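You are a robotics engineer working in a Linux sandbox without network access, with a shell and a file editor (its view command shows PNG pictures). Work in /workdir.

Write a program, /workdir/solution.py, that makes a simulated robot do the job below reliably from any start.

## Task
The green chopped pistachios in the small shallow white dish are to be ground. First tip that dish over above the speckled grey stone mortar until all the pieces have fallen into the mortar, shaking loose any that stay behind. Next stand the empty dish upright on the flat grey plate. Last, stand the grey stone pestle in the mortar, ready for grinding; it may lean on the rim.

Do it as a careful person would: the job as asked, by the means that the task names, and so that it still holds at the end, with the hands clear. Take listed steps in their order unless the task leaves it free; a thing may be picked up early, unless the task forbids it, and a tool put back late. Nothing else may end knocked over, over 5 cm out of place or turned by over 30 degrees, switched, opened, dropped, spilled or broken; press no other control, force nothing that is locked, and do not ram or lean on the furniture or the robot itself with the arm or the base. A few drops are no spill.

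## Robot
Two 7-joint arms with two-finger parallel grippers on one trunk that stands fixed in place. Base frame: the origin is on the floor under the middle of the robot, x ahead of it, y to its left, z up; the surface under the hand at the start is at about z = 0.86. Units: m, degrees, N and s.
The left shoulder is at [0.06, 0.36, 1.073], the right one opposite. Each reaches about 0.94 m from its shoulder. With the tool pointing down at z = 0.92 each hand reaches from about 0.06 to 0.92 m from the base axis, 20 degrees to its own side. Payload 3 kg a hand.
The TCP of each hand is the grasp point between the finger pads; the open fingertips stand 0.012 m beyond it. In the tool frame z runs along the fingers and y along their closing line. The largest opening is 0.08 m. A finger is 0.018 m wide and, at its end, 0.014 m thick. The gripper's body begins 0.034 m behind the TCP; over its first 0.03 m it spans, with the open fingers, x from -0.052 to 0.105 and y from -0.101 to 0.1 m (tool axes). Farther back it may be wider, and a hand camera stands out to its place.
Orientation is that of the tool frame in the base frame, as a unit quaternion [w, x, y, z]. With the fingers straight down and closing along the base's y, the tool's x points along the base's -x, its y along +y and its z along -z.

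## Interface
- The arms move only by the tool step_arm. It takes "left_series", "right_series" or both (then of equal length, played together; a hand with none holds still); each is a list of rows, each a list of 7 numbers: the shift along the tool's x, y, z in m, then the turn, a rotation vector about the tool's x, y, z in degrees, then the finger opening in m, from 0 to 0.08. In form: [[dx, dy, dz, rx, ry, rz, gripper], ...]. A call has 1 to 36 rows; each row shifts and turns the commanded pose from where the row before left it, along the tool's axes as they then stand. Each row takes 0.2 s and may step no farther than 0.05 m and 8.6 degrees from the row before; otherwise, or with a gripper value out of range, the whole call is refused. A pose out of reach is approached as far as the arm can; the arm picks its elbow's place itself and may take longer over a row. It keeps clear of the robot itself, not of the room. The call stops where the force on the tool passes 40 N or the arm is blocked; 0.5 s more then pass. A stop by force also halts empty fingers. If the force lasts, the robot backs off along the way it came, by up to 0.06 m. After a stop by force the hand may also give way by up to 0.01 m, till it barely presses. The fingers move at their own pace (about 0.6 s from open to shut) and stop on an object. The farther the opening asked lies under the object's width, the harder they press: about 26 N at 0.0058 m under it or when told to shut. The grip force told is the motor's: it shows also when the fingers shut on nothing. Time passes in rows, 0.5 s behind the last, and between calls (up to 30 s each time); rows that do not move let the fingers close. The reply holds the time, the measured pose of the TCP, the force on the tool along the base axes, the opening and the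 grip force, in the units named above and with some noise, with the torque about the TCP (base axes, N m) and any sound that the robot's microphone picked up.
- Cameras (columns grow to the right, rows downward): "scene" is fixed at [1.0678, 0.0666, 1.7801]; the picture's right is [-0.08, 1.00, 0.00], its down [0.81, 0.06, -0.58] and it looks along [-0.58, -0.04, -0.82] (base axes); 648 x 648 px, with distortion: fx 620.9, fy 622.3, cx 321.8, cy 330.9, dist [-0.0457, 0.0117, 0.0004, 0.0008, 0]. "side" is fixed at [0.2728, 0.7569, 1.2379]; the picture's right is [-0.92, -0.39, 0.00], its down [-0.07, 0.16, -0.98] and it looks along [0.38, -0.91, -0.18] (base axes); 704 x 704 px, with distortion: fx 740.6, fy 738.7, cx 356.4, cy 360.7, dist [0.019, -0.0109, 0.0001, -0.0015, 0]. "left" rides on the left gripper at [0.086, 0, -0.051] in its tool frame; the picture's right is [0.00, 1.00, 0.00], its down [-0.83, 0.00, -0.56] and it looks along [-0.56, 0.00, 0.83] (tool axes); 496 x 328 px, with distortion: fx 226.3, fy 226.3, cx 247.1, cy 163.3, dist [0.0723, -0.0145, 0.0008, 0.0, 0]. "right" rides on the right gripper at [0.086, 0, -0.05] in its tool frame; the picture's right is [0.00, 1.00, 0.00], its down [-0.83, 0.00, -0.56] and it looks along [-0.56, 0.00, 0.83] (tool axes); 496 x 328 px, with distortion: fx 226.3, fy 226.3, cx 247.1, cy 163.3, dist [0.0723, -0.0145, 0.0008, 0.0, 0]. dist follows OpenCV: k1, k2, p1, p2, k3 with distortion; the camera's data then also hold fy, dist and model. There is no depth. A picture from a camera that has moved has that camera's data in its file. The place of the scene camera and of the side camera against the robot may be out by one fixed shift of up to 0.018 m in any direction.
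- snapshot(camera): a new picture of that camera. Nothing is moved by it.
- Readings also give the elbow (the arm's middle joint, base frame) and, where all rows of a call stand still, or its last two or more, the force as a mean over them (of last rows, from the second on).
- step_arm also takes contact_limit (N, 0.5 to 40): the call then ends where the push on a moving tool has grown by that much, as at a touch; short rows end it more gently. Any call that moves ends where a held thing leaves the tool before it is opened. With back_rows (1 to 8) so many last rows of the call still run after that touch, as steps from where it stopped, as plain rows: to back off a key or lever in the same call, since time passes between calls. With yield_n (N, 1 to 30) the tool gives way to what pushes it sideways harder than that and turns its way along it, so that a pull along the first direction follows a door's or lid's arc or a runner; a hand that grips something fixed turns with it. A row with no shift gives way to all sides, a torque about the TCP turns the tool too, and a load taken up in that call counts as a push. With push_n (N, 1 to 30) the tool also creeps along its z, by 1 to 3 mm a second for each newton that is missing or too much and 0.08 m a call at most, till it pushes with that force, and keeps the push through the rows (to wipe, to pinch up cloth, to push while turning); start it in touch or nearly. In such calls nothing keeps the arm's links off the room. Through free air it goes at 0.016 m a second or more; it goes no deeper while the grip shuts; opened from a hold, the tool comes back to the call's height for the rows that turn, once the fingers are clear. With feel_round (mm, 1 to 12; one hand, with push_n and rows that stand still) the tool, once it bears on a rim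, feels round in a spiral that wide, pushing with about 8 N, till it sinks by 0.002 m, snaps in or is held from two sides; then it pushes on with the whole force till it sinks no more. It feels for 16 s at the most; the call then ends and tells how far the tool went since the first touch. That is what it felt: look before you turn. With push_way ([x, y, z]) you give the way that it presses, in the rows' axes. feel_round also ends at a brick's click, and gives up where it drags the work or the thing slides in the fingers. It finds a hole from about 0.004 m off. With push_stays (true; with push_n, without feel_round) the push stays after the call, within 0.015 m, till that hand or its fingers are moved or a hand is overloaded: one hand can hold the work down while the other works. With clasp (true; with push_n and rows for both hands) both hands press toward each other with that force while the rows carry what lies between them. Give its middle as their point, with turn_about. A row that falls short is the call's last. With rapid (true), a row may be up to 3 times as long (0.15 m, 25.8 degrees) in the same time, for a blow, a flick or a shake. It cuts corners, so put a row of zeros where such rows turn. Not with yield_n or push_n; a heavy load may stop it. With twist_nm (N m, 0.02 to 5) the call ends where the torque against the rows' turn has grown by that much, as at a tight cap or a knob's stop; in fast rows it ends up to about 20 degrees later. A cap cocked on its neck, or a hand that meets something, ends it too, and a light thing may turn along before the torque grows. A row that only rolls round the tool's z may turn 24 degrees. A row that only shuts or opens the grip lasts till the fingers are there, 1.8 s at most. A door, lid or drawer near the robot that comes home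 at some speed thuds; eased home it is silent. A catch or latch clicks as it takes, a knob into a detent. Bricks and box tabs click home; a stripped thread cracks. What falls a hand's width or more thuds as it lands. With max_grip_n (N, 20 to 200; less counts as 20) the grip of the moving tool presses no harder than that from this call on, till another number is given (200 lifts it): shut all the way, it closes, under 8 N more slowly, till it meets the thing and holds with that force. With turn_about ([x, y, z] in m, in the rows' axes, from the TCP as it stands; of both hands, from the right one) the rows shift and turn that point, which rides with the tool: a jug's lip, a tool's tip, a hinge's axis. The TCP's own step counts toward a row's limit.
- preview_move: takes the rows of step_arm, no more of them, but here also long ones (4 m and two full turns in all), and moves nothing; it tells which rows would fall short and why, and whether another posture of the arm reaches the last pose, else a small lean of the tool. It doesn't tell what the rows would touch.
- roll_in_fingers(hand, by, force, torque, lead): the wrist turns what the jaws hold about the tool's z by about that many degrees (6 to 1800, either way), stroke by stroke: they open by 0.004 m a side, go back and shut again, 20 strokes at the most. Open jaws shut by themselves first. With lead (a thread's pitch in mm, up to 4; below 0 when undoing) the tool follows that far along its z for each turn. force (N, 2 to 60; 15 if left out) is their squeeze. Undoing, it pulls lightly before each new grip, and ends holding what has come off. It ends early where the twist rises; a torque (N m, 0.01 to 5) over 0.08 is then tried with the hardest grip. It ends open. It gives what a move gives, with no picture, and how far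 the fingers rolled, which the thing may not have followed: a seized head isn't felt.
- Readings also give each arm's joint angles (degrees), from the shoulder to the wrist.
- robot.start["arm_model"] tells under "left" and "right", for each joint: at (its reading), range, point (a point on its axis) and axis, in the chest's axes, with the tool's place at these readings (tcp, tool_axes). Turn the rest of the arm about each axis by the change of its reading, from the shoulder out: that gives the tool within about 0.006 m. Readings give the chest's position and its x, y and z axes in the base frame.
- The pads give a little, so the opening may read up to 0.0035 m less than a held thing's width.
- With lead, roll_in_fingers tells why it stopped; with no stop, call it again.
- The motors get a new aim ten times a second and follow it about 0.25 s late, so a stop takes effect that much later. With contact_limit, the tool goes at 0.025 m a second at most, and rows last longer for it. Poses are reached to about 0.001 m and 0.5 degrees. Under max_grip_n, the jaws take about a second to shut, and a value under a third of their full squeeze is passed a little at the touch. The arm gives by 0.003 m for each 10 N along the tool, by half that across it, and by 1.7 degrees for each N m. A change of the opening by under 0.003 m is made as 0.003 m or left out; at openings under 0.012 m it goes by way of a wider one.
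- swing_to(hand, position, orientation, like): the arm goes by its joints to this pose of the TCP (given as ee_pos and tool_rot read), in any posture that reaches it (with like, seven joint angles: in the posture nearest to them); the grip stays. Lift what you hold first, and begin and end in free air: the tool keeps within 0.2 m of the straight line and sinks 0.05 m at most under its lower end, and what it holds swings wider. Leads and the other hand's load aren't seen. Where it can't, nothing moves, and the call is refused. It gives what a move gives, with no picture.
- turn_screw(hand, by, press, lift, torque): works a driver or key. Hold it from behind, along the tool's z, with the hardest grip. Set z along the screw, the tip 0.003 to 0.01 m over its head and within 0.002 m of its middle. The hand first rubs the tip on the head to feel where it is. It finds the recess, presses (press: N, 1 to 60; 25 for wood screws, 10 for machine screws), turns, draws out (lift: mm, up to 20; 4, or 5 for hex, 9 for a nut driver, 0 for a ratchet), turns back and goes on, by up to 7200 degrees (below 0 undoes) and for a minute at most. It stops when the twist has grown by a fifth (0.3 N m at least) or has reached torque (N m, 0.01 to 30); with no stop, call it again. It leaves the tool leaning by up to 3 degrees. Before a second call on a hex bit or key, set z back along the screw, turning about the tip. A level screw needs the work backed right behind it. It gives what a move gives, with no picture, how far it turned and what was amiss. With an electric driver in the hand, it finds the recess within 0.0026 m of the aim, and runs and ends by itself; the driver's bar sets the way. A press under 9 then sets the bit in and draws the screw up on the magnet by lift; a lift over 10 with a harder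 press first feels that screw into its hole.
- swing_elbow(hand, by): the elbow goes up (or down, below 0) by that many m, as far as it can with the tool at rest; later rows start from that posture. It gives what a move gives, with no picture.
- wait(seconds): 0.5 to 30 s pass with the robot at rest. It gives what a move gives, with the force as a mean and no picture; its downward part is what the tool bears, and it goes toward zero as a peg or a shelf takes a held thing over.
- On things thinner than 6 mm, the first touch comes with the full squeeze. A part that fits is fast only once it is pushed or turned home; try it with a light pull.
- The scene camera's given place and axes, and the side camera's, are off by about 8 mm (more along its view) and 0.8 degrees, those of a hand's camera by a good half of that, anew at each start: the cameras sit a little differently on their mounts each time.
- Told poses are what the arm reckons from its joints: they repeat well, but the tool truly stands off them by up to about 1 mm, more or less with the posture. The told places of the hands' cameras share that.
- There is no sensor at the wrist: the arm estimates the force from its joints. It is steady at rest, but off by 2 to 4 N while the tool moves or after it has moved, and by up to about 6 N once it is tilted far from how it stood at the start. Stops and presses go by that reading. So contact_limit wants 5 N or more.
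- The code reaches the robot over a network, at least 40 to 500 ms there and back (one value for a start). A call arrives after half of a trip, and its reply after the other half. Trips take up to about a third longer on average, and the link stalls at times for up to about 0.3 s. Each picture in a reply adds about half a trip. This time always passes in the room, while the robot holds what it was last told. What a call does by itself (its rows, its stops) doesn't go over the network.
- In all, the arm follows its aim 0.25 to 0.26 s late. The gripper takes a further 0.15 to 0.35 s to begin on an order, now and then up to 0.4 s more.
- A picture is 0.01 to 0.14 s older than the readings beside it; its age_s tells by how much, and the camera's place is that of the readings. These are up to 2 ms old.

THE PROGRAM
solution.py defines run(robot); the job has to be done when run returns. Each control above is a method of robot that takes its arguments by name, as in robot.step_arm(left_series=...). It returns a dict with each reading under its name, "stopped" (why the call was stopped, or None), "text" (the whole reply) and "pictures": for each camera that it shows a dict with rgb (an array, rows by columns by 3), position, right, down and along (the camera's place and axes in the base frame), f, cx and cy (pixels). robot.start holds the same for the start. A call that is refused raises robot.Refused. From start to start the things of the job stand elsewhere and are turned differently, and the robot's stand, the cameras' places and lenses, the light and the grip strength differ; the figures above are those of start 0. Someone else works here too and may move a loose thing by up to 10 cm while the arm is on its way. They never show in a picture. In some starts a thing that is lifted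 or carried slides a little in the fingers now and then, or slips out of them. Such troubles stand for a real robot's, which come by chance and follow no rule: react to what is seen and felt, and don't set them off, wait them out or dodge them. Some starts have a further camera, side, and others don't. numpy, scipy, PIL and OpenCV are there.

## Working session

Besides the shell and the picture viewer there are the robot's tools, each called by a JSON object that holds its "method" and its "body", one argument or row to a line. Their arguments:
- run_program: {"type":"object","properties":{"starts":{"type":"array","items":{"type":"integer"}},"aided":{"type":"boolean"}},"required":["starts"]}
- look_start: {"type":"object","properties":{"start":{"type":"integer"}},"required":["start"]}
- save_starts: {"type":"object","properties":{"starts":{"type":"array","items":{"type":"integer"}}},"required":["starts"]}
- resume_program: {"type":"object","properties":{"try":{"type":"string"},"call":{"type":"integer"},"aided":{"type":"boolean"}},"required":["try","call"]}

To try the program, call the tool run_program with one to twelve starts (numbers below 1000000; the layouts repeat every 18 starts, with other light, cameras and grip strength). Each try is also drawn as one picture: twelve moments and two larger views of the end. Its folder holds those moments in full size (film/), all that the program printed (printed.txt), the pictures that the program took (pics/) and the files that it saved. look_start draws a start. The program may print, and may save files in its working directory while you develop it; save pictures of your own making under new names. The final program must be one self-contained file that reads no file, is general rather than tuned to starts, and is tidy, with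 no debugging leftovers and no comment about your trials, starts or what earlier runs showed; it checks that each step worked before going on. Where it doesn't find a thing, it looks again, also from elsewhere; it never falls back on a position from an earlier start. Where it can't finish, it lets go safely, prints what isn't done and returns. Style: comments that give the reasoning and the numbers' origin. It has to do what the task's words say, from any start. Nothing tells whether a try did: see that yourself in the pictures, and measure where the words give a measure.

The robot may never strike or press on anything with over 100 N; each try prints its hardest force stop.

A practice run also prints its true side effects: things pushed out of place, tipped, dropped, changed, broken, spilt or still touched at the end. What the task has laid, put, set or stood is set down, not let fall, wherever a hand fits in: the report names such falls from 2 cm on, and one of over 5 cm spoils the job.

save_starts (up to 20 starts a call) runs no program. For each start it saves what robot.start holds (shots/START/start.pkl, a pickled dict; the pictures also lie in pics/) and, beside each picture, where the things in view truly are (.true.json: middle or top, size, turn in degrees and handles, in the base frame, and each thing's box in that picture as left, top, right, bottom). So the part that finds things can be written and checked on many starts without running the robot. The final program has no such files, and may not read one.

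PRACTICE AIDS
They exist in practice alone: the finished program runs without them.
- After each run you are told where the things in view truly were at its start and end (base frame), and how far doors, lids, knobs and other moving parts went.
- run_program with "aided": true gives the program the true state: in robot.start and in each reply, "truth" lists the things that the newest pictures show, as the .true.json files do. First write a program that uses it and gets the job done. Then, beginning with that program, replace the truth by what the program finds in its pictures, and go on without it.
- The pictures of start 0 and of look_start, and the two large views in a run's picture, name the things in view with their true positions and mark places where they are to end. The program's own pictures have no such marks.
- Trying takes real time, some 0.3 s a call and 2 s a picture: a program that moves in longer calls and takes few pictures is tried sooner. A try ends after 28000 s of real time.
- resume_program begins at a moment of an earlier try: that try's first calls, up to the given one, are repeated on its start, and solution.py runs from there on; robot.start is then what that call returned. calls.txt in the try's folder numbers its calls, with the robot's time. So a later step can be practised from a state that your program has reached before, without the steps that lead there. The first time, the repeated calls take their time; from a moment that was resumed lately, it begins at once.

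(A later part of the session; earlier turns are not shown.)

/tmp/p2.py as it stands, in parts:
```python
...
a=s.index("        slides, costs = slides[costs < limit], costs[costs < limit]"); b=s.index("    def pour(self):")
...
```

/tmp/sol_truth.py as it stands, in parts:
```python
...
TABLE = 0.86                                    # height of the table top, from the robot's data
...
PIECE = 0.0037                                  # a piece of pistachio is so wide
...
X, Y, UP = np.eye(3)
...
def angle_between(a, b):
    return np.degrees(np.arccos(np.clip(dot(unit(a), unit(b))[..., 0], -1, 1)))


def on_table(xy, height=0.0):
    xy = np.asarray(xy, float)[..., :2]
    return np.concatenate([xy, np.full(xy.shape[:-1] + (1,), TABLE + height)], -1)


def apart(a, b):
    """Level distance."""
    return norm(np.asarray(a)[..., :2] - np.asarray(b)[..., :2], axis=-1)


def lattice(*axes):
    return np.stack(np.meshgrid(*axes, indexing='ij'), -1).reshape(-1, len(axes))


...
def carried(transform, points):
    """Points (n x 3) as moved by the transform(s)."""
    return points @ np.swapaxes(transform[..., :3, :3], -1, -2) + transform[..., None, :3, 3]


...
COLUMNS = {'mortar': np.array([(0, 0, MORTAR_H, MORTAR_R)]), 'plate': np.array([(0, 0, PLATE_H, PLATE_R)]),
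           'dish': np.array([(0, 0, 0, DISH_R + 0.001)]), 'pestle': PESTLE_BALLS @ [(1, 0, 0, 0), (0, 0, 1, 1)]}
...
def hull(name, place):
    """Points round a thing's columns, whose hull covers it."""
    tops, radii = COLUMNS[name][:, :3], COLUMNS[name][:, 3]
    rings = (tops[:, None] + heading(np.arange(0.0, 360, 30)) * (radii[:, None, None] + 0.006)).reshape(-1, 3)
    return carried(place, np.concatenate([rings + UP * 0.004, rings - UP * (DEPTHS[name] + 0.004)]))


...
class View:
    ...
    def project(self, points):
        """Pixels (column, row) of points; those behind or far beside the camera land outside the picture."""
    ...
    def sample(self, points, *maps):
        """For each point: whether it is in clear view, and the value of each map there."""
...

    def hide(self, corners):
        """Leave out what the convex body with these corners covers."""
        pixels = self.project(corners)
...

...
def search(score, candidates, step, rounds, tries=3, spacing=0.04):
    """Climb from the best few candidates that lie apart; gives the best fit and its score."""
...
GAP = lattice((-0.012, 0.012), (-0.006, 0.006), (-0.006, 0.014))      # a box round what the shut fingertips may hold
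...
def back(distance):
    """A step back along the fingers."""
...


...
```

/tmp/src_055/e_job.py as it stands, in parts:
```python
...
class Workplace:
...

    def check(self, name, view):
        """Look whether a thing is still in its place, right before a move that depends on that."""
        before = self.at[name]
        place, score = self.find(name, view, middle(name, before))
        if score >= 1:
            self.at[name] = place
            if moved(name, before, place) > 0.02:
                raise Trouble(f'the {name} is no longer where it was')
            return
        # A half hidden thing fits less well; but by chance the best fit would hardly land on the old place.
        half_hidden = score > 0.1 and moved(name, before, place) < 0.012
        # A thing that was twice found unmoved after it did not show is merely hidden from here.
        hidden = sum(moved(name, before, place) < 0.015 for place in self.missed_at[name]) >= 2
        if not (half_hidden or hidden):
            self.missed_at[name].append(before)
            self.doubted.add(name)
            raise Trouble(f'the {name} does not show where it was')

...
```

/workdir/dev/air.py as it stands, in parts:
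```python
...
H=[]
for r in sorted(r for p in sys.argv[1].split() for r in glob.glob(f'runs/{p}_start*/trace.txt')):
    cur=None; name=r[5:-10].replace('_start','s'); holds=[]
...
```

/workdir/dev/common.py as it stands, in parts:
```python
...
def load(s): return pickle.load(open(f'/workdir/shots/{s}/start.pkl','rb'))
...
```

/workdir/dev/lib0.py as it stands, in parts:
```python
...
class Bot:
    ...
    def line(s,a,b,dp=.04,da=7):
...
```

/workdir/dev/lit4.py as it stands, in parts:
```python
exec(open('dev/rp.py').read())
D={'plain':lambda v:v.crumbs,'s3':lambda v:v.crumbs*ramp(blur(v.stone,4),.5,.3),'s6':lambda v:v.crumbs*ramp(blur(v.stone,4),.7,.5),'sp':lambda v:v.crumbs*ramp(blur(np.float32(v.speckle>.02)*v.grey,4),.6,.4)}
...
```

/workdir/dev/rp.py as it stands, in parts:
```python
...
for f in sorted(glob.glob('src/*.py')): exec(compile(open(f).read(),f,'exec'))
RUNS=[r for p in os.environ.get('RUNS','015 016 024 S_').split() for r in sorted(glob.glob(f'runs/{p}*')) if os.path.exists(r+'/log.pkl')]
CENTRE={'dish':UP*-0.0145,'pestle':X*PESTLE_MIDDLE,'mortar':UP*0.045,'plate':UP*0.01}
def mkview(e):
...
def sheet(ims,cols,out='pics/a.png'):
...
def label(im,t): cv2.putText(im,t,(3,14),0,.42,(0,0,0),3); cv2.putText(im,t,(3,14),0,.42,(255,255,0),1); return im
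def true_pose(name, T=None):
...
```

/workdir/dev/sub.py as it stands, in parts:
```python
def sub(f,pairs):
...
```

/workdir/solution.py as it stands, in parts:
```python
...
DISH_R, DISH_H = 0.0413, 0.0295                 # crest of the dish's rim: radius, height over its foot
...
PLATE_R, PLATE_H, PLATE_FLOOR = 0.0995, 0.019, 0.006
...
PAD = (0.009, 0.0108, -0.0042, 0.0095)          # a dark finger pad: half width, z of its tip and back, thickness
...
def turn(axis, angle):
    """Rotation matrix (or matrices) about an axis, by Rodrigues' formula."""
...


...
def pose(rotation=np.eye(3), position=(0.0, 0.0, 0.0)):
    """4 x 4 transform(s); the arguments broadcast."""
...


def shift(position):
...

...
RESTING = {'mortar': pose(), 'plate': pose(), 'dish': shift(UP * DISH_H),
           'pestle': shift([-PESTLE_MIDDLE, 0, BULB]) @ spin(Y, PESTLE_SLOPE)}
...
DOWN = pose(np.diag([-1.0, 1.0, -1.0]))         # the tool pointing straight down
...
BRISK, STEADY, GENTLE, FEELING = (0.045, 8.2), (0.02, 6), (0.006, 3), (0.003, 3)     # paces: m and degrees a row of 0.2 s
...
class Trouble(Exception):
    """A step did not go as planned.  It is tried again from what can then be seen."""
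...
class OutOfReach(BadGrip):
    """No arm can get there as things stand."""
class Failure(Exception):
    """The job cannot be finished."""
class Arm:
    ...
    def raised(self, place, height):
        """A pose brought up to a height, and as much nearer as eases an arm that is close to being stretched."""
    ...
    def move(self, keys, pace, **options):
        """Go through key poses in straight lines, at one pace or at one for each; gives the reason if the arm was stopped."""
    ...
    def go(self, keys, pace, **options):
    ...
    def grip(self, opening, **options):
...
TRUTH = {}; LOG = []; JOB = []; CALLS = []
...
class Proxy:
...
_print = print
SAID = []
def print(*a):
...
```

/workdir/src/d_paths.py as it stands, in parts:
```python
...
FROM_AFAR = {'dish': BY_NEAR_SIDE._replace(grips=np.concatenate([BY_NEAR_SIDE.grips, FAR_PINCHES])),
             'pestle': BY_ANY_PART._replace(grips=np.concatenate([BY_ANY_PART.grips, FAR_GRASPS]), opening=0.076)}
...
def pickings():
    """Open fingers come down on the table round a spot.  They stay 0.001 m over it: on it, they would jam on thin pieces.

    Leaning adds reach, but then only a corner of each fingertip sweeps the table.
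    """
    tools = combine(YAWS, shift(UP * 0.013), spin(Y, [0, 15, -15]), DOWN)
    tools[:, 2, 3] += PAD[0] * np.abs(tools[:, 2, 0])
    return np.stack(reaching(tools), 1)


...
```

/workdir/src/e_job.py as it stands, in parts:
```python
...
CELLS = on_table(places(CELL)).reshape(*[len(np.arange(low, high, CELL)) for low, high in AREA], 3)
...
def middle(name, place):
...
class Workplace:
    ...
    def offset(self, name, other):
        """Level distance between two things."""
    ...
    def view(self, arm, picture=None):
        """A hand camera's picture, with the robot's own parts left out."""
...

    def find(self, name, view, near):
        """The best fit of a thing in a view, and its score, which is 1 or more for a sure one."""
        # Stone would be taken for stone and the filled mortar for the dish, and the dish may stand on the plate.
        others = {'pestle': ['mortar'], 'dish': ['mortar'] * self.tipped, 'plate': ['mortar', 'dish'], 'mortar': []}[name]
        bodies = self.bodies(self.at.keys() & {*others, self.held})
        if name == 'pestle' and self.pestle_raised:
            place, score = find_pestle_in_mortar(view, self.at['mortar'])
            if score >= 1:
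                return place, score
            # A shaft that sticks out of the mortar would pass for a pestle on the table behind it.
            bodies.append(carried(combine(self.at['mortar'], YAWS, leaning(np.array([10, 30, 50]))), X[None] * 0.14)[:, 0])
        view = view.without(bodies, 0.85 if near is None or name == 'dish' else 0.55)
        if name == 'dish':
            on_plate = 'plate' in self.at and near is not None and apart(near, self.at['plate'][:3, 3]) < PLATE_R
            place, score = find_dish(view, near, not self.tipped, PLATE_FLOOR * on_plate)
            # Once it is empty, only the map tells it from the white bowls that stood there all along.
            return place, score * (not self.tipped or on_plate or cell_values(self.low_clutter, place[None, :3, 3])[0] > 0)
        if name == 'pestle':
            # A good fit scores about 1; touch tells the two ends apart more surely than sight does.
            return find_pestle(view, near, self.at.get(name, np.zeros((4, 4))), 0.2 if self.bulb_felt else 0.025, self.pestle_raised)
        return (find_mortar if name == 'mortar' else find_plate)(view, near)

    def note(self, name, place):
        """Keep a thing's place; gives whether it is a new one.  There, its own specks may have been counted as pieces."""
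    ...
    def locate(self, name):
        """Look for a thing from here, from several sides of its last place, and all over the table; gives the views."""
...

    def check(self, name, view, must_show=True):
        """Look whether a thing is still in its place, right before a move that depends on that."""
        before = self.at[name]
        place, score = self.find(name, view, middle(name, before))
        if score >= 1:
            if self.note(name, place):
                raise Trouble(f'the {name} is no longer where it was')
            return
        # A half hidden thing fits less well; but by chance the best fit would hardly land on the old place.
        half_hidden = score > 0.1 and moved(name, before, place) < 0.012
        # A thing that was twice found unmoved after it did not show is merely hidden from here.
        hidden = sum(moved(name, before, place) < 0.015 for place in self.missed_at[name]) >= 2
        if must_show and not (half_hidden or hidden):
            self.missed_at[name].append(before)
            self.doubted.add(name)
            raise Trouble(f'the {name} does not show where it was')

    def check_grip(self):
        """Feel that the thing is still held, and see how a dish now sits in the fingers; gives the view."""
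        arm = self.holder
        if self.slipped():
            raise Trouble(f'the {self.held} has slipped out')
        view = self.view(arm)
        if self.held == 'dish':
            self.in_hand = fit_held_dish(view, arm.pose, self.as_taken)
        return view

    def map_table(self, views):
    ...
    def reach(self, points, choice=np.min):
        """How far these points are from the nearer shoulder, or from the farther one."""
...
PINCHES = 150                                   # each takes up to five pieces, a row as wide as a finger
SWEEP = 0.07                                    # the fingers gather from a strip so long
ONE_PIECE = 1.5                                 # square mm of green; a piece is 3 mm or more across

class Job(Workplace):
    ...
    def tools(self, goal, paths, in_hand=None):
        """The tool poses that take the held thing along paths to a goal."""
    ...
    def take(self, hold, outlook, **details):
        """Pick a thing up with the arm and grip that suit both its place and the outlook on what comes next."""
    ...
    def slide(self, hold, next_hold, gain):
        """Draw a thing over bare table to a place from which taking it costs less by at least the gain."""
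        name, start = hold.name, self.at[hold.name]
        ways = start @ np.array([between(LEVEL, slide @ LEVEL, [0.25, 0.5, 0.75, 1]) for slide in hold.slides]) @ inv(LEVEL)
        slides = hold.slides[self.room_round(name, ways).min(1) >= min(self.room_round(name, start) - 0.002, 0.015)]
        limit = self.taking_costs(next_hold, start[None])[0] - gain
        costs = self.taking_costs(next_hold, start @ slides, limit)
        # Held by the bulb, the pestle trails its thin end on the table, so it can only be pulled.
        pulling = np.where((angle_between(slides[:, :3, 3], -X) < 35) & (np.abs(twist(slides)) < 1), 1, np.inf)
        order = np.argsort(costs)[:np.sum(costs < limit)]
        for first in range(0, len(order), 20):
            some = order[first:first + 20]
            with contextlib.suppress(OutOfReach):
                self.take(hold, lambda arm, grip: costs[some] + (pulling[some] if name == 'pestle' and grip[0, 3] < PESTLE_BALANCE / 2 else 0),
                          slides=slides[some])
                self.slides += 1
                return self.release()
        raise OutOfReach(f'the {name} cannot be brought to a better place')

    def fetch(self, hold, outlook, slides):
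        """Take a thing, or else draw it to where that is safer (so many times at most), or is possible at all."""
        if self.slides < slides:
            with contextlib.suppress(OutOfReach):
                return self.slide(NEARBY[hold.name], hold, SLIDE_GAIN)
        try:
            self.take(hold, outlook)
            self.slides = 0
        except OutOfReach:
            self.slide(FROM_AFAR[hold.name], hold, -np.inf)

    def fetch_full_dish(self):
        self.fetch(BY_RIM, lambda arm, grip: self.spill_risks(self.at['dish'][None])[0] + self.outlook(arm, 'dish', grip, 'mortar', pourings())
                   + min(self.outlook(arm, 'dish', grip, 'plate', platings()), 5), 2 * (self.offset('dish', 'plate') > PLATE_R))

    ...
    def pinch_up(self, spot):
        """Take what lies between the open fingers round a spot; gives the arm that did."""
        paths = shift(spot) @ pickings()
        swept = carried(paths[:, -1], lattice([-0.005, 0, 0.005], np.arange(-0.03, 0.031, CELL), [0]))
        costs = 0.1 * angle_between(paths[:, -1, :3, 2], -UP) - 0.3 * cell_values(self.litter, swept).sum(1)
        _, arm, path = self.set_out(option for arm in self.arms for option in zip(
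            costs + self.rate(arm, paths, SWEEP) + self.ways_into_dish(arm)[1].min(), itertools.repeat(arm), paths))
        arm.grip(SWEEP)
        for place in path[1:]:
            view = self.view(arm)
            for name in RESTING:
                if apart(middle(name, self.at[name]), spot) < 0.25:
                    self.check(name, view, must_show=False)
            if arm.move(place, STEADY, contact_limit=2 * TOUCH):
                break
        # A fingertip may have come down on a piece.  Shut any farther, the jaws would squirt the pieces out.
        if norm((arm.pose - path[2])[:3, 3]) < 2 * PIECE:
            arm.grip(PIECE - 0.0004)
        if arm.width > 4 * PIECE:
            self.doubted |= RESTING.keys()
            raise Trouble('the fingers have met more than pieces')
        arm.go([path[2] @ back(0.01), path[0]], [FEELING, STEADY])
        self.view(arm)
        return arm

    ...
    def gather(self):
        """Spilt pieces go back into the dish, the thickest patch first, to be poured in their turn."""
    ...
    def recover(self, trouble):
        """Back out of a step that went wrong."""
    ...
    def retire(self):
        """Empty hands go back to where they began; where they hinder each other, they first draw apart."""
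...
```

View /workdir/pics/lit162.png

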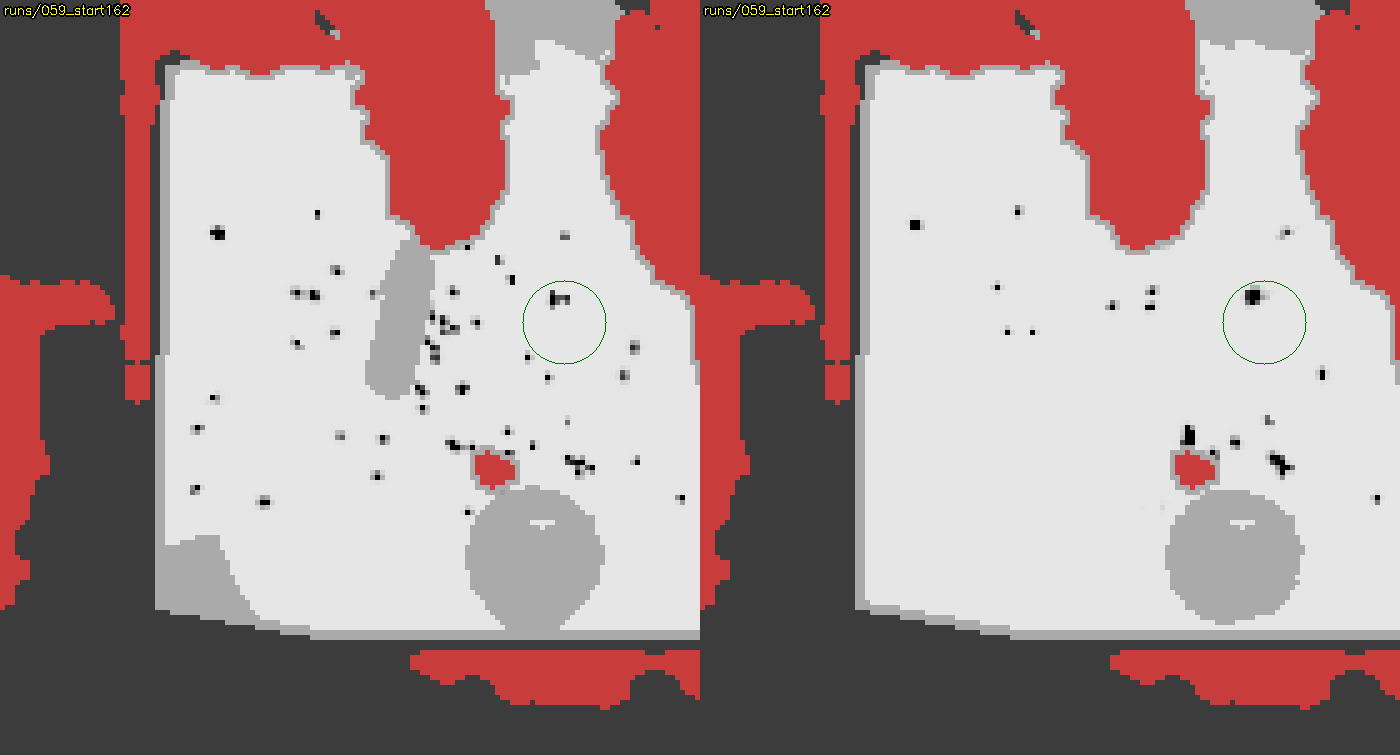

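View /workdir/pics/v162.png

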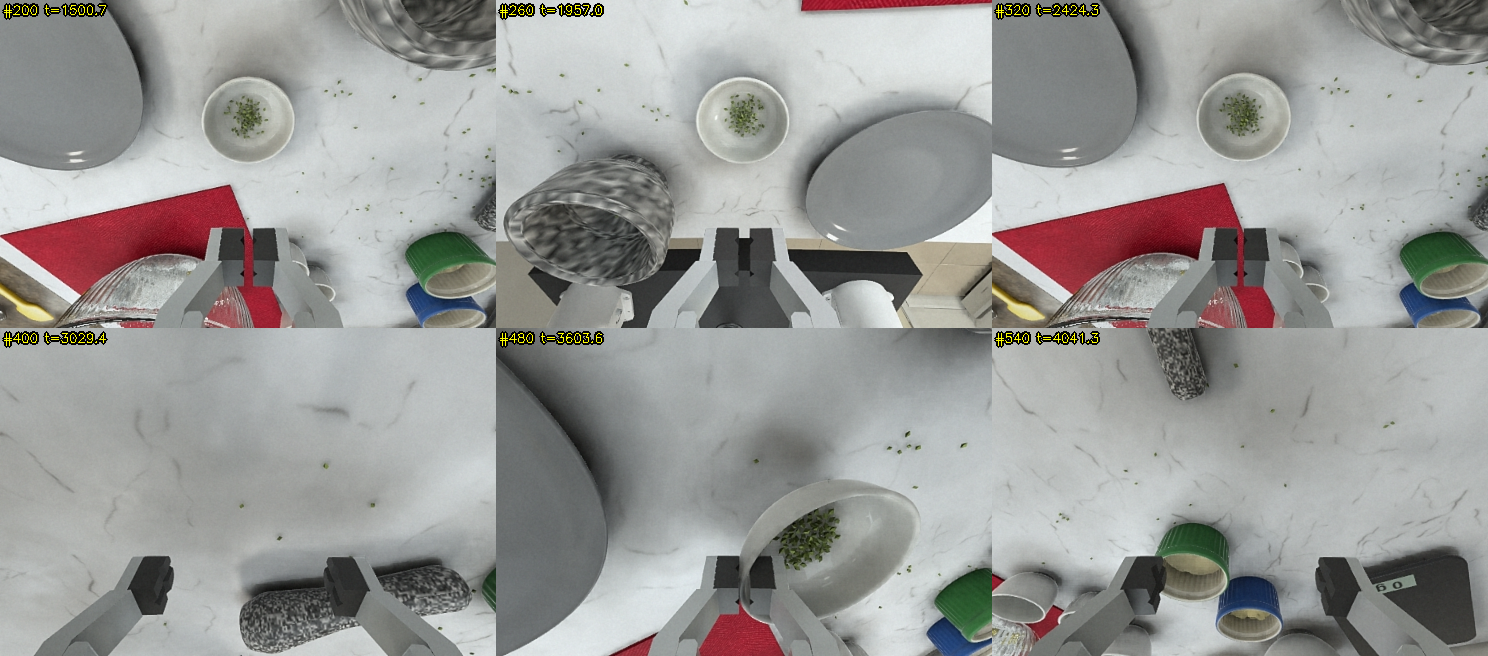

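```bash
cd /workdir; cat > dev/pv.py <<'EOF'
exec(open('dev/rp.py').read())
import re
r='runs/'+sys.argv[1]; L=pickle.load(open(r+'/log.pkl','rb'))
P=[(int(m[1]),np.array([float(m[2]),float(m[3]),TABLE])) for m in re.finditer(r'^pinch (\d+) at \[ *([-\d.]+) +([-\d.]+) *\]',open(r+'/trace.txt').read(),re.M)]
idx=[i for i,e in enumerate(L) if e['tag'].startswith('refill')]
ims=[]
for k in map(int,sys.argv[2:]):
    spot=dict(P)[k]
    # the three pinch views before a refill view whose tool is over the spot
    c=[i for i in idx if apart(L[i-2]['tool'][:3,3],spot)<.02]; order=[j for j,(n,s) in enumerate(P) if apart(s,spot)<.02]
    i=min(c,key=lambda i:abs(idx.index(i)-k))
    row=[]
    for j in (i-3,i-1):
        v=mkview(L[j]); g=lattice(np.arange(-.04,.04,.0004),np.arange(-.04,.04,.0004)); px=v.project(spot+np.c_[g,np.full(len(g),.001)]).reshape(200,200,2).astype(np.float32)
        im=cv2.remap(L[j]['picture']['rgb'],px[...,0],px[...,1],cv2.INTER_LINEAR)
        T=L[i-2]['tool']; y=T[:2,1]/norm(T[:2,1])
        if j==i-3: cv2.line(im,tuple((100+y[::-1]*87).astype(int).tolist()),tuple((100+y[::-1]*97).astype(int).tolist()),(255,0,0),2); cv2.line(im,tuple((100-y[::-1]*87).astype(int).tolist()),tuple((100-y[::-1]*97).astype(int).tolist()),(255,0,0),2)
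        row.append(im)
    f=cv2.resize(L[i]['picture']['rgb'][220:290,225:270],(100,200),interpolation=cv2.INTER_CUBIC)
    ims.append(label(np.hstack(row+[f]),f"{k} lean {angle_between(T[:3,2],-UP):.0f} w={L[i]['width']}"))
sheet(ims,3)
EOF
python3 dev/pv.py 059_start162 18 20 21 22 23 28 31 32 37 38 41 43 44 47 50 53 58 77
```

```text
(no output)
```

View /workdir/pics/a.png

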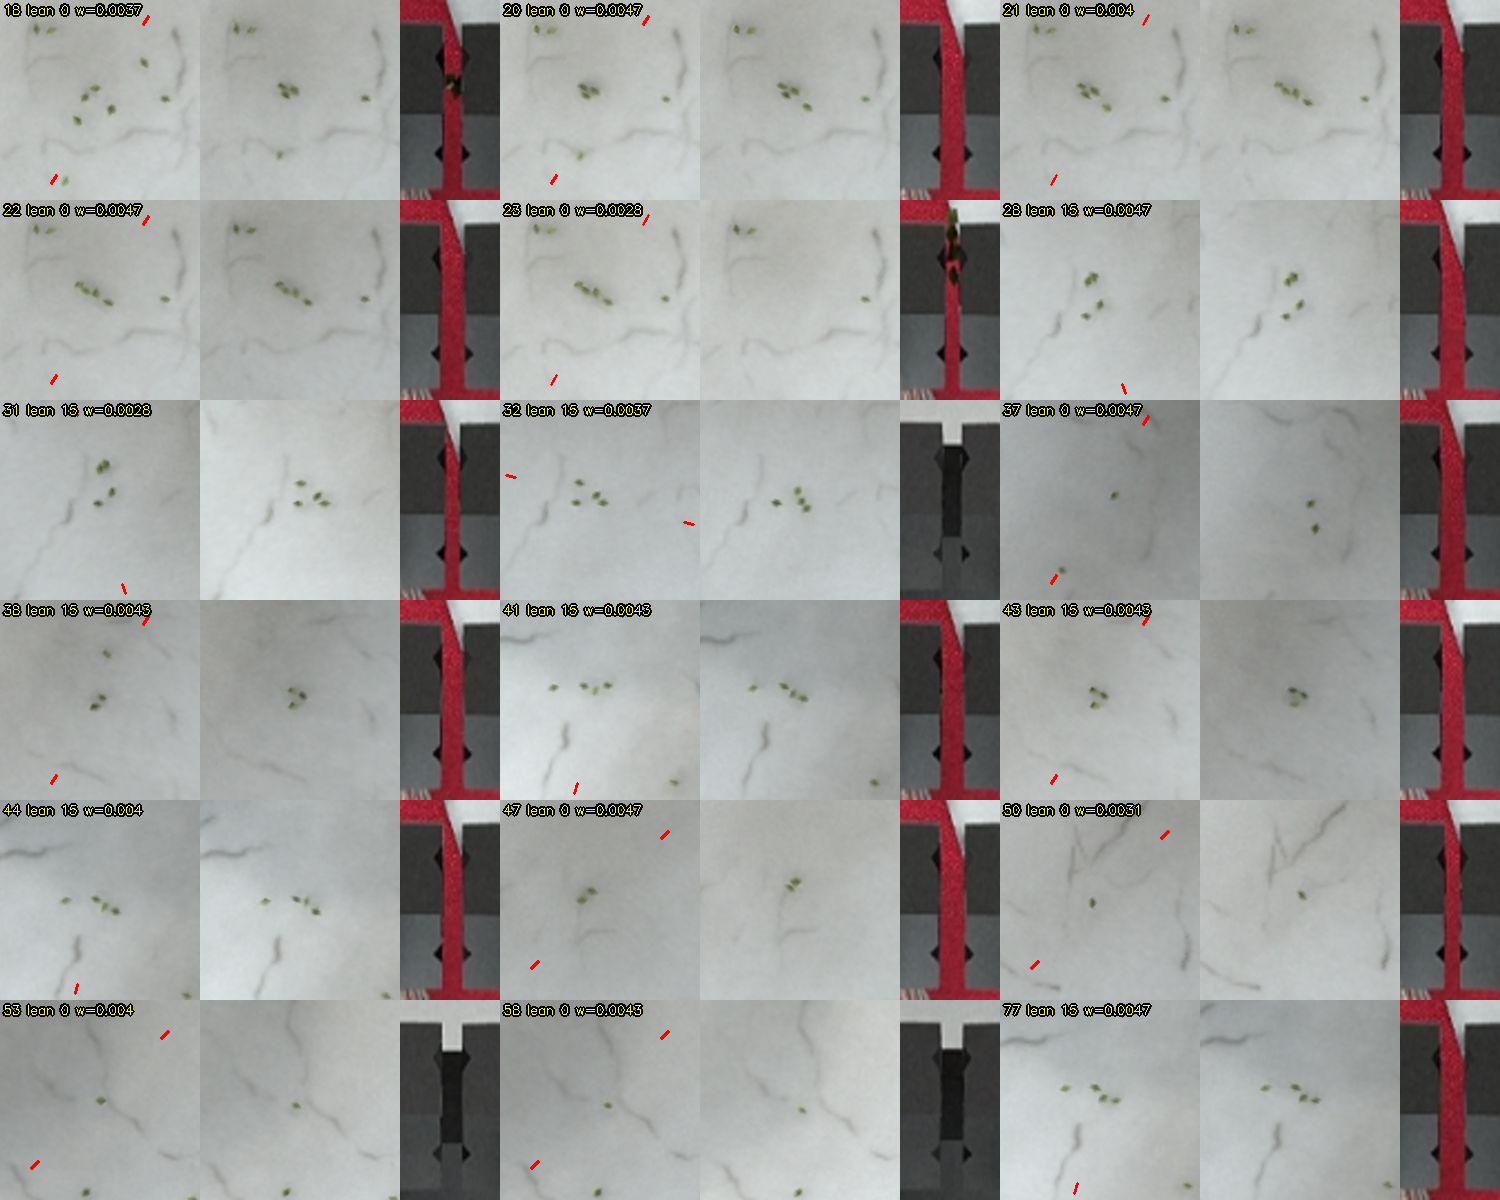

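```bash
cd /workdir; cat > dev/pw.py <<'EOF'
exec(open('dev/rp.py').read())
import re
out=[]
for r in sys.argv[1:]:
    r='runs/'+r; L=pickle.load(open(r+'/log.pkl','rb')); T=open(r+'/trace.txt').read()
    for i,e in enumerate(L):
        if not e['tag'].startswith('refill') or not all(L[j]['tag'].startswith('pinch_up') for j in(i-1,i-2,i-3)): continue
        tool=L[i-2]['tool']; spot=on_table((tool@back(-.053))[:3,3]); g=lattice(np.arange(-.045,.045,.001),np.arange(-.045,.045,.001)); P=spot+np.c_[g,np.zeros(len(g))]
        S=[];
        for j in(i-3,i-1):
            v=mkview(L[j])
            for n in COLUMNS:
                if n in L[j]['truth']: v.hide(hull(n,true_pose(n,L[j]['truth'])))
            v.hide(carried(L[j]['tool'],GAP)); S.append(v.sample(P,v.crumbs))
        ok=S[0][0]&S[1][0]; n=[(s[1]*ok).sum()*(.001/PIECE)**2 for s in S]
        loc=carried(inv(tool@back(-.04)),P); strip=(S[0][1]*ok*(abs(loc[:,0])<.009)*(abs(loc[:,1])<.035)).sum()*(.001/PIECE)**2
        m=re.search(r't=%s .*\n'%L[i-1]['t'],T); prev=T[:m.start()].rstrip().split('\n')[-1]
        w,G=re.search(r'w=([-\d.]+) G=([-\d.]+)',prev).groups(); z=float(re.search(r'p=\[[^,]*,[^,]*, ([\d.]+)',prev)[1])
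        out.append((round(angle_between(tool[:3,2],-UP)/15)*15,float(w),float(G),z,strip,n[0]-n[1]))
o=np.array(out)
for lean in(0,15):
    for lo,hi in((0,.0026),(.0026,.0029),(.0029,.0032),(.0032,.0036),(.0036,.0039),(.0039,.0042),(.0042,.005),(.005,1)):
        s=o[(o[:,0]==lean)&(o[:,1]>lo)&(o[:,1]<=hi)]
        if len(s): sys.stdout.write(f'lean {lean} w<={hi} n={len(s)} G={s[:,2].mean():.1f} z={s[:,3].mean():.4f} strip={s[:,4].mean():.1f} gain={s[:,5].mean():.1f} hits={(s[:,5]>.6).sum()}\n')
EOF
python3 dev/pw.py 059_start162; echo; python3 dev/pw.py 056_start144 056_start145
```

```text
lean 0 w<=0.0026 n=9 G=0.1 z=0.8730 strip=4.3 gain=3.1 hits=9
lean 0 w<=0.0029 n=9 G=0.1 z=0.8728 strip=8.4 gain=5.2 hits=9
lean 0 w<=0.0032 n=5 G=0.1 z=0.8732 strip=10.5 gain=4.6 hits=4
lean 0 w<=0.0036 n=6 G=0.0 z=0.8731 strip=5.6 gain=2.9 hits=4
lean 0 w<=0.0039 n=6 G=0.0 z=0.8730 strip=8.2 gain=2.2 hits=4
lean 0 w<=0.0042 n=7 G=0.0 z=0.8728 strip=5.8 gain=2.8 hits=5
lean 0 w<=0.005 n=21 G=0.0 z=0.8731 strip=5.0 gain=1.5 hits=9
lean 0 w<=1 n=15 G=0.4 z=0.8732 strip=3.4 gain=0.6 hits=4
lean 15 w<=0.0029 n=3 G=0.3 z=0.8758 strip=3.6 gain=0.7 hits=2
lean 15 w<=0.0032 n=3 G=0.1 z=0.8753 strip=5.0 gain=0.5 hits=2
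lean 15 w<=0.0036 n=5 G=0.1 z=0.8756 strip=2.5 gain=0.8 hits=3
lean 15 w<=0.0039 n=1 G=0.1 z=0.8757 strip=4.1 gain=-0.7 hits=0
lean 15 w<=0.0042 n=1 G=0.0 z=0.8759 strip=2.6 gain=-0.3 hits=0
lean 15 w<=0.005 n=22 G=0.1 z=0.8755 strip=3.6 gain=0.0 hits=2
lean 15 w<=1 n=5 G=0.1 z=0.8758 strip=4.3 gain=-0.3 hits=0

lean 0 w<=0.0029 n=1 G=0.1 z=0.8726 strip=4.2 gain=3.2 hits=1
lean 0 w<=0.0032 n=2 G=0.1 z=0.8736 strip=3.5 gain=2.7 hits=2
lean 0 w<=0.0036 n=1 G=0.0 z=0.8727 strip=1.2 gain=1.2 hits=1
lean 0 w<=0.0042 n=2 G=0.1 z=0.8730 strip=1.6 gain=1.7 hits=2
lean 0 w<=0.005 n=1 G=0.0 z=0.8724 strip=2.5 gain=0.0 hits=0
lean 0 w<=1 n=1 G=0.2 z=0.8727 strip=4.3 gain=-0.1 hits=0
lean 15 w<=0.0029 n=2 G=0.1 z=0.8760 strip=4.2 gain=1.8 hits=2
lean 15 w<=0.0032 n=2 G=0.0 z=0.8749 strip=3.1 gain=1.2 hits=2
lean 15 w<=0.0036 n=1 G=0.1 z=0.8747 strip=4.8 gain=1.7 hits=1
lean 15 w<=0.0039 n=3 G=0.1 z=0.8757 strip=3.2 gain=-0.6 hits=1
lean 15 w<=0.0042 n=3 G=0.1 z=0.8756 strip=3.1 gain=-0.3 hits=0
lean 15 w<=0.005 n=6 G=0.1 z=0.8752 strip=2.6 gain=-0.1 hits=1
lean 15 w<=1 n=4 G=0.1 z=0.8751 strip=5.5 gain=-0.3 hits=1
```

```bash
cd /workdir; cat dev/exp_pick3.py; awk '$2>95 && $2<112' runs/059_start162/calls.txt; sed -n '/^def places/,/^def find_mortar/p' src/b_vision.py | head -90; sed -n '/^def find_plate/,/^def find_dish/p' src/b_vision.py
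```

```text
def run(robot):
    global PINCHES
    TRUTH.clear(); LOG.clear(); CALLS.clear(); JOB.clear(); SAID.clear()
    robot = Proxy(robot); job = Job(robot); a = job.arms[0]; PINCHES = PARAMS
    job.at = {'mortar': shift(on_table((.6, .083))), 'plate': shift(on_table((.593, -.269))), 'pestle': shift(on_table((.86, .32)))}
    job.at['dish'] = shift(on_table((.556, -.077), DISH_H)); job.inland = np.ones(CELLS.shape[:2]) * (apart(CELLS, (.73, .2)) < .13); job.tipped = True
    a.go([a.raised(a.aim, 1.03), shift((.70, .2, 1.03)) @ DOWN], BRISK); job.view(a)
    try:
        for k in range(4):
            try: job.gather(); break
            except Trouble as t: print(t); job.recover(t)
    finally:
        pickle.dump(LOG, open('log.pkl', 'wb')); open('trace.txt', 'w').write('\n'.join(CALLS) + '\n')
        _print([c.split()[-3] for c in CALLS if c.startswith('pinch') and 'hoped' in c])
58 96.5 s step_arm
59 98.1 s step_arm
60 99.8 s step_arm
61 101.6 s step_arm
62 101.9 s snapshot
63 102.3 s snapshot
64 103.0 s preview_move
65 105.6 s step_arm
66 105.9 s preview_move
67 111.7 s step_arm
def places(step, near=None, within=0.13):
    """Lattice of (x, y) over the whole table, or round a place as far as a thing may have been moved."""
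    if near is None:
        return lattice(*[np.arange(low, high, step) for low, high in AREA])
    span = np.arange(-within, within + step / 2, step)
    return np.asarray(near)[:2] + lattice(span, span)


def across(view, points, normals, width, *maps):
    """Each map's values a width (at least 1.3 pixels) inside and outside an outline."""
    reach = normals * np.maximum(width, 1.3 * view.pixel(points))
    inner, outer = view.sample(points - reach, *maps), view.sample(points + reach, *maps)
    return [inner[0] & outer[0]] + inner[1:] + outer[1:]


def step_across(view, points, normals, width, image):
    """The sharp part of the rise in brightness outward; the even slope of a soft shadow cancels."""
    seen, inner, outer = across(view, points, normals, width, image)
    seen_far, far_inner, far_outer = across(view, points, 2.5 * normals, width, image)
    return seen & seen_far, (outer - inner) - (far_outer - far_inner) / 2.5


def circle(view, centres, axes, radius, count):
    """Points of circles, with their outward normals as the camera sees them."""
    first = unit(np.cross(axes, [0.6, 0.8, 0.01]))[..., None, :]
    second = np.cross(axes[..., None, :], first)
    angle = np.linspace(0, 2 * np.pi, count, endpoint=False)[:, None]
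    spokes = np.cos(angle) * first + np.sin(angle) * second
    points = centres[:, None] + radius * spokes
    normals = unit(np.cross(points - view.eye, np.cross(axes[..., None, :], spokes)))
    return points, normals * np.sign(dot(normals, spokes))


def stone_score(view, points, normals, core, width):
    """How well speckled stone fills an outline, with bright marble round it."""
    seen, stone, light = view.sample(core, view.stone, view.even)
    filled = view.share(stone, seen)
    shade = np.sum(light * seen, 1, keepdims=True) / np.maximum(seen.sum(1, keepdims=True), 1)
    seen, stone, grey, light = view.sample(points + normals * (width + 4 * view.pixel(points)), view.stone, view.grey, view.even)
    free = view.share((1 - stone) * grey * ramp(light - shade, -0.3, 0.1), seen)
    return filled * free


def stone_evidence(view, points, normals, core, width):
    """Signs for an outline less signs against it, so that nothing is gained by sliding it into or out of view.

    The speckle tells the stone from its shadow; the sharp edge helps where a far camera blurs the speckle away.
    """
    seen, inner, outer = across(view, points + 0.0025 * normals, 2 * normals, width, view.speckle)
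    signs = seen * ((inner - outer) / (inner + outer + 0.01) - 0.3)
    seen, rise = step_across(view, points, normals, width, view.even)
    signs += 0.6 * seen * np.tanh(rise / 0.12)
    seen, stone = view.sample(core, view.stone)
    return signs.mean(1) + np.mean(seen * (stone - 0.5), 1) + 0.5 * stone_score(view, points, normals, core, width)


def round_outline(view, poses, rings, count):
    """Points and normals of the outline of a round thing, given as rings (radius, height), and points inside it."""
    origin, axis = poses[:, None, :3, 3], poses[:, None, :3, 2]
    sight = unit(origin + axis * rings[:, 1].mean() - view.eye)
    side = unit(np.cross(sight, axis) + 1e-6)
    angle = np.linspace(0.05, 2 * np.pi + 0.05, count, endpoint=False)[:, None]
    normals = np.cos(angle) * side + np.sin(angle) * np.cross(side, sight)
    for _ in range(2):
        # The outline in each direction is the ring that reaches out farthest; the second pass adds perspective.
        radial = normals - axis * dot(normals, axis)
        ring = rings[np.argmax(norm(radial, axis=-1, keepdims=True) * rings[:, 0] + dot(normals, axis) * rings[:, 1], -1)]
        points = origin + unit(radial) * ring[..., :1] + axis * ring[..., 1:]
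        ray = unit(points - view.eye)
        normals = unit(normals - ray * dot(normals, ray))
    middle = points.mean(1, keepdims=True)
    return points, normals, middle + (points - middle) * np.resize([0.8, 0.6, 0.8, 0.3], count)[:, None]


def mortar_outline(view, xy, count):
    return round_outline(view, shift(on_table(xy)), MORTAR_RINGS, count)


def find_mortar(view, near):
def find_plate(view, near):
    def edges(xy, coarse):
        """Toward the camera the plate's shadow may be darker than the plate."""
        points, normals = circle(view, on_table(xy, PLATE_H), UP, PLATE_R, 90)
        seen, rise = step_across(view, points, normals, 0.002 * coarse + 0.001, view.light)
        return view.share(np.tanh(np.where(normals[..., 2] < -0.3, np.abs(rise) / 2, rise) / 0.06), seen)

    def filling(xy, coarse):
        """An evenly grey disc, darker than the marble beyond its shadow."""
        centres = on_table(xy, PLATE_H)
        points, normals = circle(view, centres, UP, PLATE_R, 36)
        seen, grey, inner = view.sample(points - (points - centres[:, None]) * np.resize([0.1, 0.1, 0.4], 36)[:, None], view.grey, view.light)
        shade = np.sum(inner * seen, 1, keepdims=True) / np.maximum(seen.sum(1, keepdims=True), 1)
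        even = view.share(ramp(np.abs(inner - shade), 0.35, 0.15) * grey, seen)
        seen, grey, outer = view.sample(points + normals * 0.016, view.grey, view.light)
        return even * view.share(ramp(outer - shade, 0.1, 0.25) * grey, seen)

    xy, _ = search(filling, places(0.012, near), (0.006, 0.006), 1)
    xy, edge = search(edges, places(0.003, xy, 0.036), (0.002, 0.002), 4, tries=1)
    return shift(on_table(xy)), filling(xy[None], 0.4)[0] * edge / 0.36


def pestle_outline(view, poses):
    """Points and normals of the pestle's outline, and points inside it."""
    balls = carried(poses, np.outer(PESTLE_BALLS[:, 0], X))
    side = unit(np.cross(poses[:, None, :3, 0], balls - view.eye))
    lengthwise = unit(np.cross(balls - view.eye, side))
    angle = np.radians(np.linspace(-65, 65, 7))[:, None]
    thick_cap = np.sin(angle) * side[:, :1] - np.cos(angle) * lengthwise[:, :1]
    thin_cap = np.sin(angle) * side[:, -1:] + np.cos(angle) * lengthwise[:, -1:]
    normals = np.concatenate([side, -side, thick_cap, thin_cap], 1)
    ball = list(range(len(PESTLE_BALLS))) * 2 + [0] * len(angle) + [-1] * len(angle)
    spokes = normals * PESTLE_BALLS[ball, 1:]
    return balls[:, ball] + spokes, normals, balls[:, ball] + 0.45 * spokes


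def pestle_evidence(view, poses, coarse):
    return stone_evidence(view, *pestle_outline(view, poses), 0.003 * coarse)


def pestle_score(view, poses):
    return stone_score(view, *pestle_outline(view, poses), 0.002) / 0.7


def find_pestle(view, near, last, trust, on_end):
    """The pestle on the table.  Its bulb is blunt, so once it has been raised it may also stand there on end."""
    def lying(fits):
        return pose(turn(UP, fits[:, 2]), on_table(fits)) @ RESTING['pestle']

    def upright(fits):
        return pose(turn(Y, -90), on_table(fits, BULB))

    def rate(poses):
        return lambda fits, coarse: pestle_evidence(view, poses(fits), coarse)

    spots = places(0.008, near)
    seen, stone = view.sample(on_table(spots, BULB), view.stone)
    spots = spots[seen & (stone > 0.4)]
    if not len(spots):
        return pose(), 0.0
    angles, step = np.arange(0.0, 180, 12), (0.004, 0.004, 5)
    fit, _ = search(rate(lying), np.column_stack([np.repeat(spots, len(angles), 0), np.tile(angles, len(spots))]), step, 2)
    # The lattice is too coarse for a close look along the shaft, so the last pose is tried as well.
    guesses = [fit, fit + [0, 0, 180]] + ([] if near is None else [(*near[:2], bearing(last[:3, 0]))])
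    poses = lying(np.array([climb(rate(lying), guess, step, 4)[0] for guess in guesses]))
    if on_end:
        poses = np.concatenate([poses, upright(search(rate(upright), spots, step[:2], 4)[0][None])])
    # Its shadow may pass for the bulb; so if both ends fit about alike, it is taken to point as it last did.
    best = np.argmax(pestle_evidence(view, poses, 1 / 8) + trust * poses[:, :3, 0] @ last[:3, 0])
    return poses[best], pestle_score(view, poses)[best]


def find_pestle_in_mortar(view, mortar):
    """The pestle leaning in the mortar.  The end that sticks out helps to place it, but is no proof, since a pestle
    that lies behind the mortar looks the same.  The proof is the light shaft against the dark bore."""
    outside = view.without([hull('mortar', mortar)], 0.15)
    inside = view.through(carried(mortar, heading(np.arange(0.0, 360, 10)) * MORTAR_BORE + UP * MORTAR_H), 0.25)
    light = blur(view.raw, max(0.002 / view.pixel(mortar[:3, 3] + UP * MORTAR_H)[0], 0.8))

    def poses(fits):
        return mortar @ spin(UP, fits[:, 0]) @ leaning(fits[:, 1].clip(5, 52))

    def against_bore(poses):
        balls = carried(poses, np.outer(PESTLE_BALLS[:, 0], X))
        side = unit(np.cross(poses[:, None, :3, 0], balls - view.eye)) * PESTLE_BALLS[:, 1:]
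        seen, level = inside.sample(balls + np.multiply.outer([-1.4, -0.5, 0.5, 1.4], side), light)
        return inside.share(np.minimum(level[1] - level[0], level[2] - level[3]).clip(-0.8, 0.8), seen.all(0))

    fit, _ = search(lambda fits, coarse: pestle_evidence(outside, poses(fits), coarse) + 0.8 * against_bore(poses(fits)),
                    lattice(np.arange(0.0, 360, 8), np.arange(8.0, 53, 4)), (4, 2), 3, spacing=20)
    return poses(fit[None])[0], against_bore(poses(fit[None]))[0] / 0.35


def find_dish(view, near, filled, base):
```

```bash
cd /workdir; cat > /tmp/ed.py <<'EOF'
exec(open('dev/sub.py').read())
f='src/e_job.py'
sub(f,[
# checks before a pinch
('''    def check(self, name, view, must_show=True):''','''    def check(self, name, view):'''),
('''        if must_show and not (half_hidden or hidden):''','''        if not (half_hidden or hidden):'''),
('''    def check_grip(self):''','''    def check_spot(self, spot, view):
        """Look that nothing has been moved to where the hand is to come down.  Half seen, a thing fits up to 0.03 m off."""
        for name in RESTING:
            before = middle(name, self.at[name])
            if apart(before, spot) < 0.25:
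                place, score = self.find(name, view, before)
                if score >= 1 and apart(middle(name, place), before) > 0.03:
                    self.doubted.add(name)
                    raise Trouble(f'the {name} is no longer where it was')

    def check_grip(self):'''),
('''            view = self.view(arm)
            for name in RESTING:
                if apart(middle(name, self.at[name]), spot) < 0.25:
                    self.check(name, view, must_show=False)
            if arm.move(place''','''            self.check_spot(spot, self.view(arm))
            if arm.move(place'''),
('''        # A fingertip may have come down on a piece.  Shut any farther, the jaws would squirt the pieces out.
        if norm((arm.pose - path[2])[:3, 3]) < 2 * PIECE:
            arm.grip(PIECE - 0.0004)
''','''        # A fingertip may have come down on a piece.  Shut all the way, the jaws would squirt the pieces out.
        if norm((arm.pose - path[2])[:3, 3]) < 2 * PIECE:
            arm.grip(NIP)
'''),
('''ONE_PIECE = 1.5 ''','''NIP = 0.002                                     # the opening that holds pieces; the jaws stop up to 0.002 m short of it
ONE_PIECE = 1.5 '''),
# fetch
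('''        try:
            self.take(hold, outlook)
            self.slides = 0
        except OutOfReach:
            self.slide(FROM_AFAR[hold.name], hold, -np.inf)
''','''        for _ in range(2):
            with contextlib.suppress(OutOfReach):
                self.take(hold, outlook)
                self.slides = 0
                return
            self.retire()                       # the arms may merely be in each other's way
        if self.slides > slides + 3:
            raise Failure(f'no hand can take the {hold.name} to its place')
        self.slide(FROM_AFAR[hold.name], hold, -np.inf)
'''),
('''5), 2 * (self.offset('dish', 'plate') > PLATE_R))''','''5), 2)'''),
('''        name, start = hold.name, self.at[hold.name]
''','''        name, start = hold.name, self.at[hold.name]
        if self.offset(name, 'plate') < PLATE_R:
            raise OutOfReach(f'the {name} would drag the plate along')
'''),
# reach veto
('''    def find(self, name, view, near):
        """The best fit of a thing in a view, and its score, which is 1 or more for a sure one."""
''','''    def find(self, name, view, near):
        """The best fit of a thing in a view, and its score, which is 1 or more for a sure one."""
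        place, score = self.fit(name, view, near)
        # What lies 0.08 m beyond the hands' reach is something else that looks like it.
        return place, score * (self.reach(middle(name, place)) < 0.94 + 0.08)

    def fit(self, name, view, near):
'''),
])
sub('src/d_paths.py',[('''    Leaning adds reach, but then only a corner of each fingertip sweeps the table.
''','''    Leaning adds reach, but then only a corner of each fingertip sweeps the table, so that corner has to pass the spot.
'''),('''    tools[:, 2, 3] += PAD[0] * np.abs(tools[:, 2, 0])
''','''    tools[:, :2, 3] += 0.012 * tools[:, :2, 2]
    tools[:, 2, 3] += PAD[0] * np.abs(tools[:, 2, 0])
''')])
EOF
python3 /tmp/ed.py; cat > dev/exp_pick4.py <<'EOF'


def run(robot):
    global PINCHES, NIP
    TRUTH.clear(); LOG.clear(); CALLS.clear(); JOB.clear(); SAID.clear()
    robot = Proxy(robot); job = Job(robot); a = job.arms[0]; PINCHES = PARAMS
    old = pickle.load(open('/workdir/runs/059_start162/log.pkl', 'rb'))[17] if False else None
    job.at = {'mortar': shift(on_table((.546, .083))), 'plate': shift(on_table((.545, -.225))), 'pestle': pose(turn(UP, -14), on_table((.776, .217))) @ RESTING['pestle']}
    job.at['dish'] = shift(on_table((.64, -.055), DISH_H)); job.inland = np.ones(CELLS.shape[:2]) * (apart(CELLS, (.73, .15)) < .13); job.tipped = True
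    job.doubted.add('dish'); job.locate('dish')
    a.go([a.raised(a.aim, 1.03), shift((.70, .1, 1.03)) @ DOWN], BRISK); job.view(a)
    _p = job.pinch_up
    def pu(spot):
        global NIP
        NIP = (.0008, .0014, .002)[job.pinches % 3]; note('NIP', NIP); return _p(spot)
    job.pinch_up = pu
    try:
        for k in range(4):
            try: job.gather(); break
            except Trouble as t:
                print(t); job.recover(t)
                for n in sorted(job.doubted): job.locate(n)
    finally:
        pickle.dump(LOG, open('log.pkl', 'wb')); open('trace.txt', 'w').write('\n'.join(CALLS) + '\n')
        _print([c.split()[-3] for c in CALLS if c.startswith('pinch') and 'hoped' in c])
EOF
./build.sh log; sed "s/PARAMS/27/; /old = pickle/d" dev/exp_pick4.py >> solution.py; dev/tr.sh 059_start162 99 103 | grep "find dish" | cut -c1-150
```

```text
1875 solution.py
 find dish #16 left q=1.95 err=[1.6 1.4 0. ] p=[ 0.638 -0.052 0.89 ]
```

{"method": "resume_program", "body": {
  "try": "059_start162",
  "call": 61,
  "aided": true
}}

```text
start 162: the program ran to its end; ended at 1010 s after 464 calls; force stops 0; side effects: something was spilt; picture: runs/060_start162/film.png
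truly, at the start (base frame, m): dish of chopped pistachios middle [0.782, 0.055, 0.875], turned 9.0 degrees; mortar middle [0.546, 0.083, 0.905], turned 17.0 degrees; side plate middle [0.545, -0.225, 0.87], turned 159.0 degrees; pestle middle [0.776, 0.217, 0.879], turned 166.0 degrees; mortar top [0.546, 0.083, 0.884], turned 17.0 degrees
truly, at the end (base frame, m): dish of chopped pistachios middle [0.636, -0.053, 0.875], turned 149.0 degrees; mortar middle [0.546, 0.083, 0.905], turned 18.0 degrees; side plate middle [0.545, -0.225, 0.87], turned 159.0 degrees; pestle middle [0.776, 0.217, 0.879], turned 166.0 degrees; mortar top [0.546, 0.083, 0.884], turned 18.0 degrees; pinch bowl middle [0.863, -0.061, 0.881], turned -90.0 degrees; utensil drawer middle [0.663, 0.01, 0.742], slid to 0.0 (shut 0.0, open 0.34); fluted ramekin middle [0.937, -0.03, 0.879], turned -90.0 degrees; mixing bowl middle [0.9, -0.25, 0.919], turned -90.0 degrees; ramekin of semolina middle [0.92, 0.16, 0.883], turned -90.0 degrees; place mat middle [0.96, -0.266, 0.861], its own corners [[0.72, -0.099, 0.862], [0.72, -0.432, 0.862], [1.2, -0.432, 0.862], [1.2, -0.099, 0.862]], 100% lying open
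truly, parts that move: utensil drawer slides from 0 (shut) to 340 (open) mm: 0 at the start, 0 to 0 on the way, 0 at the end; kitchen scale tare button slides from 0 (shut) to 2 (open) mm: -0 at the start, -0 to -0 on the way, -0 at the end
t=442.8 the pestle is no longer where it was
t=586.8 the pestle is no longer where it was
['146.2', '138.1', '135.5', '133.4', '122.3', '114.3', '102.0', '108.5', '108.0', '104.9', '117.7', '107.5', '104.1', '109.9', '97.2', '95.8', '93.2', '85.5', '91.9', '89.9', '87.9', '76.7', '78.0', '70.1', '75.6', '65.9', '60.3']
```

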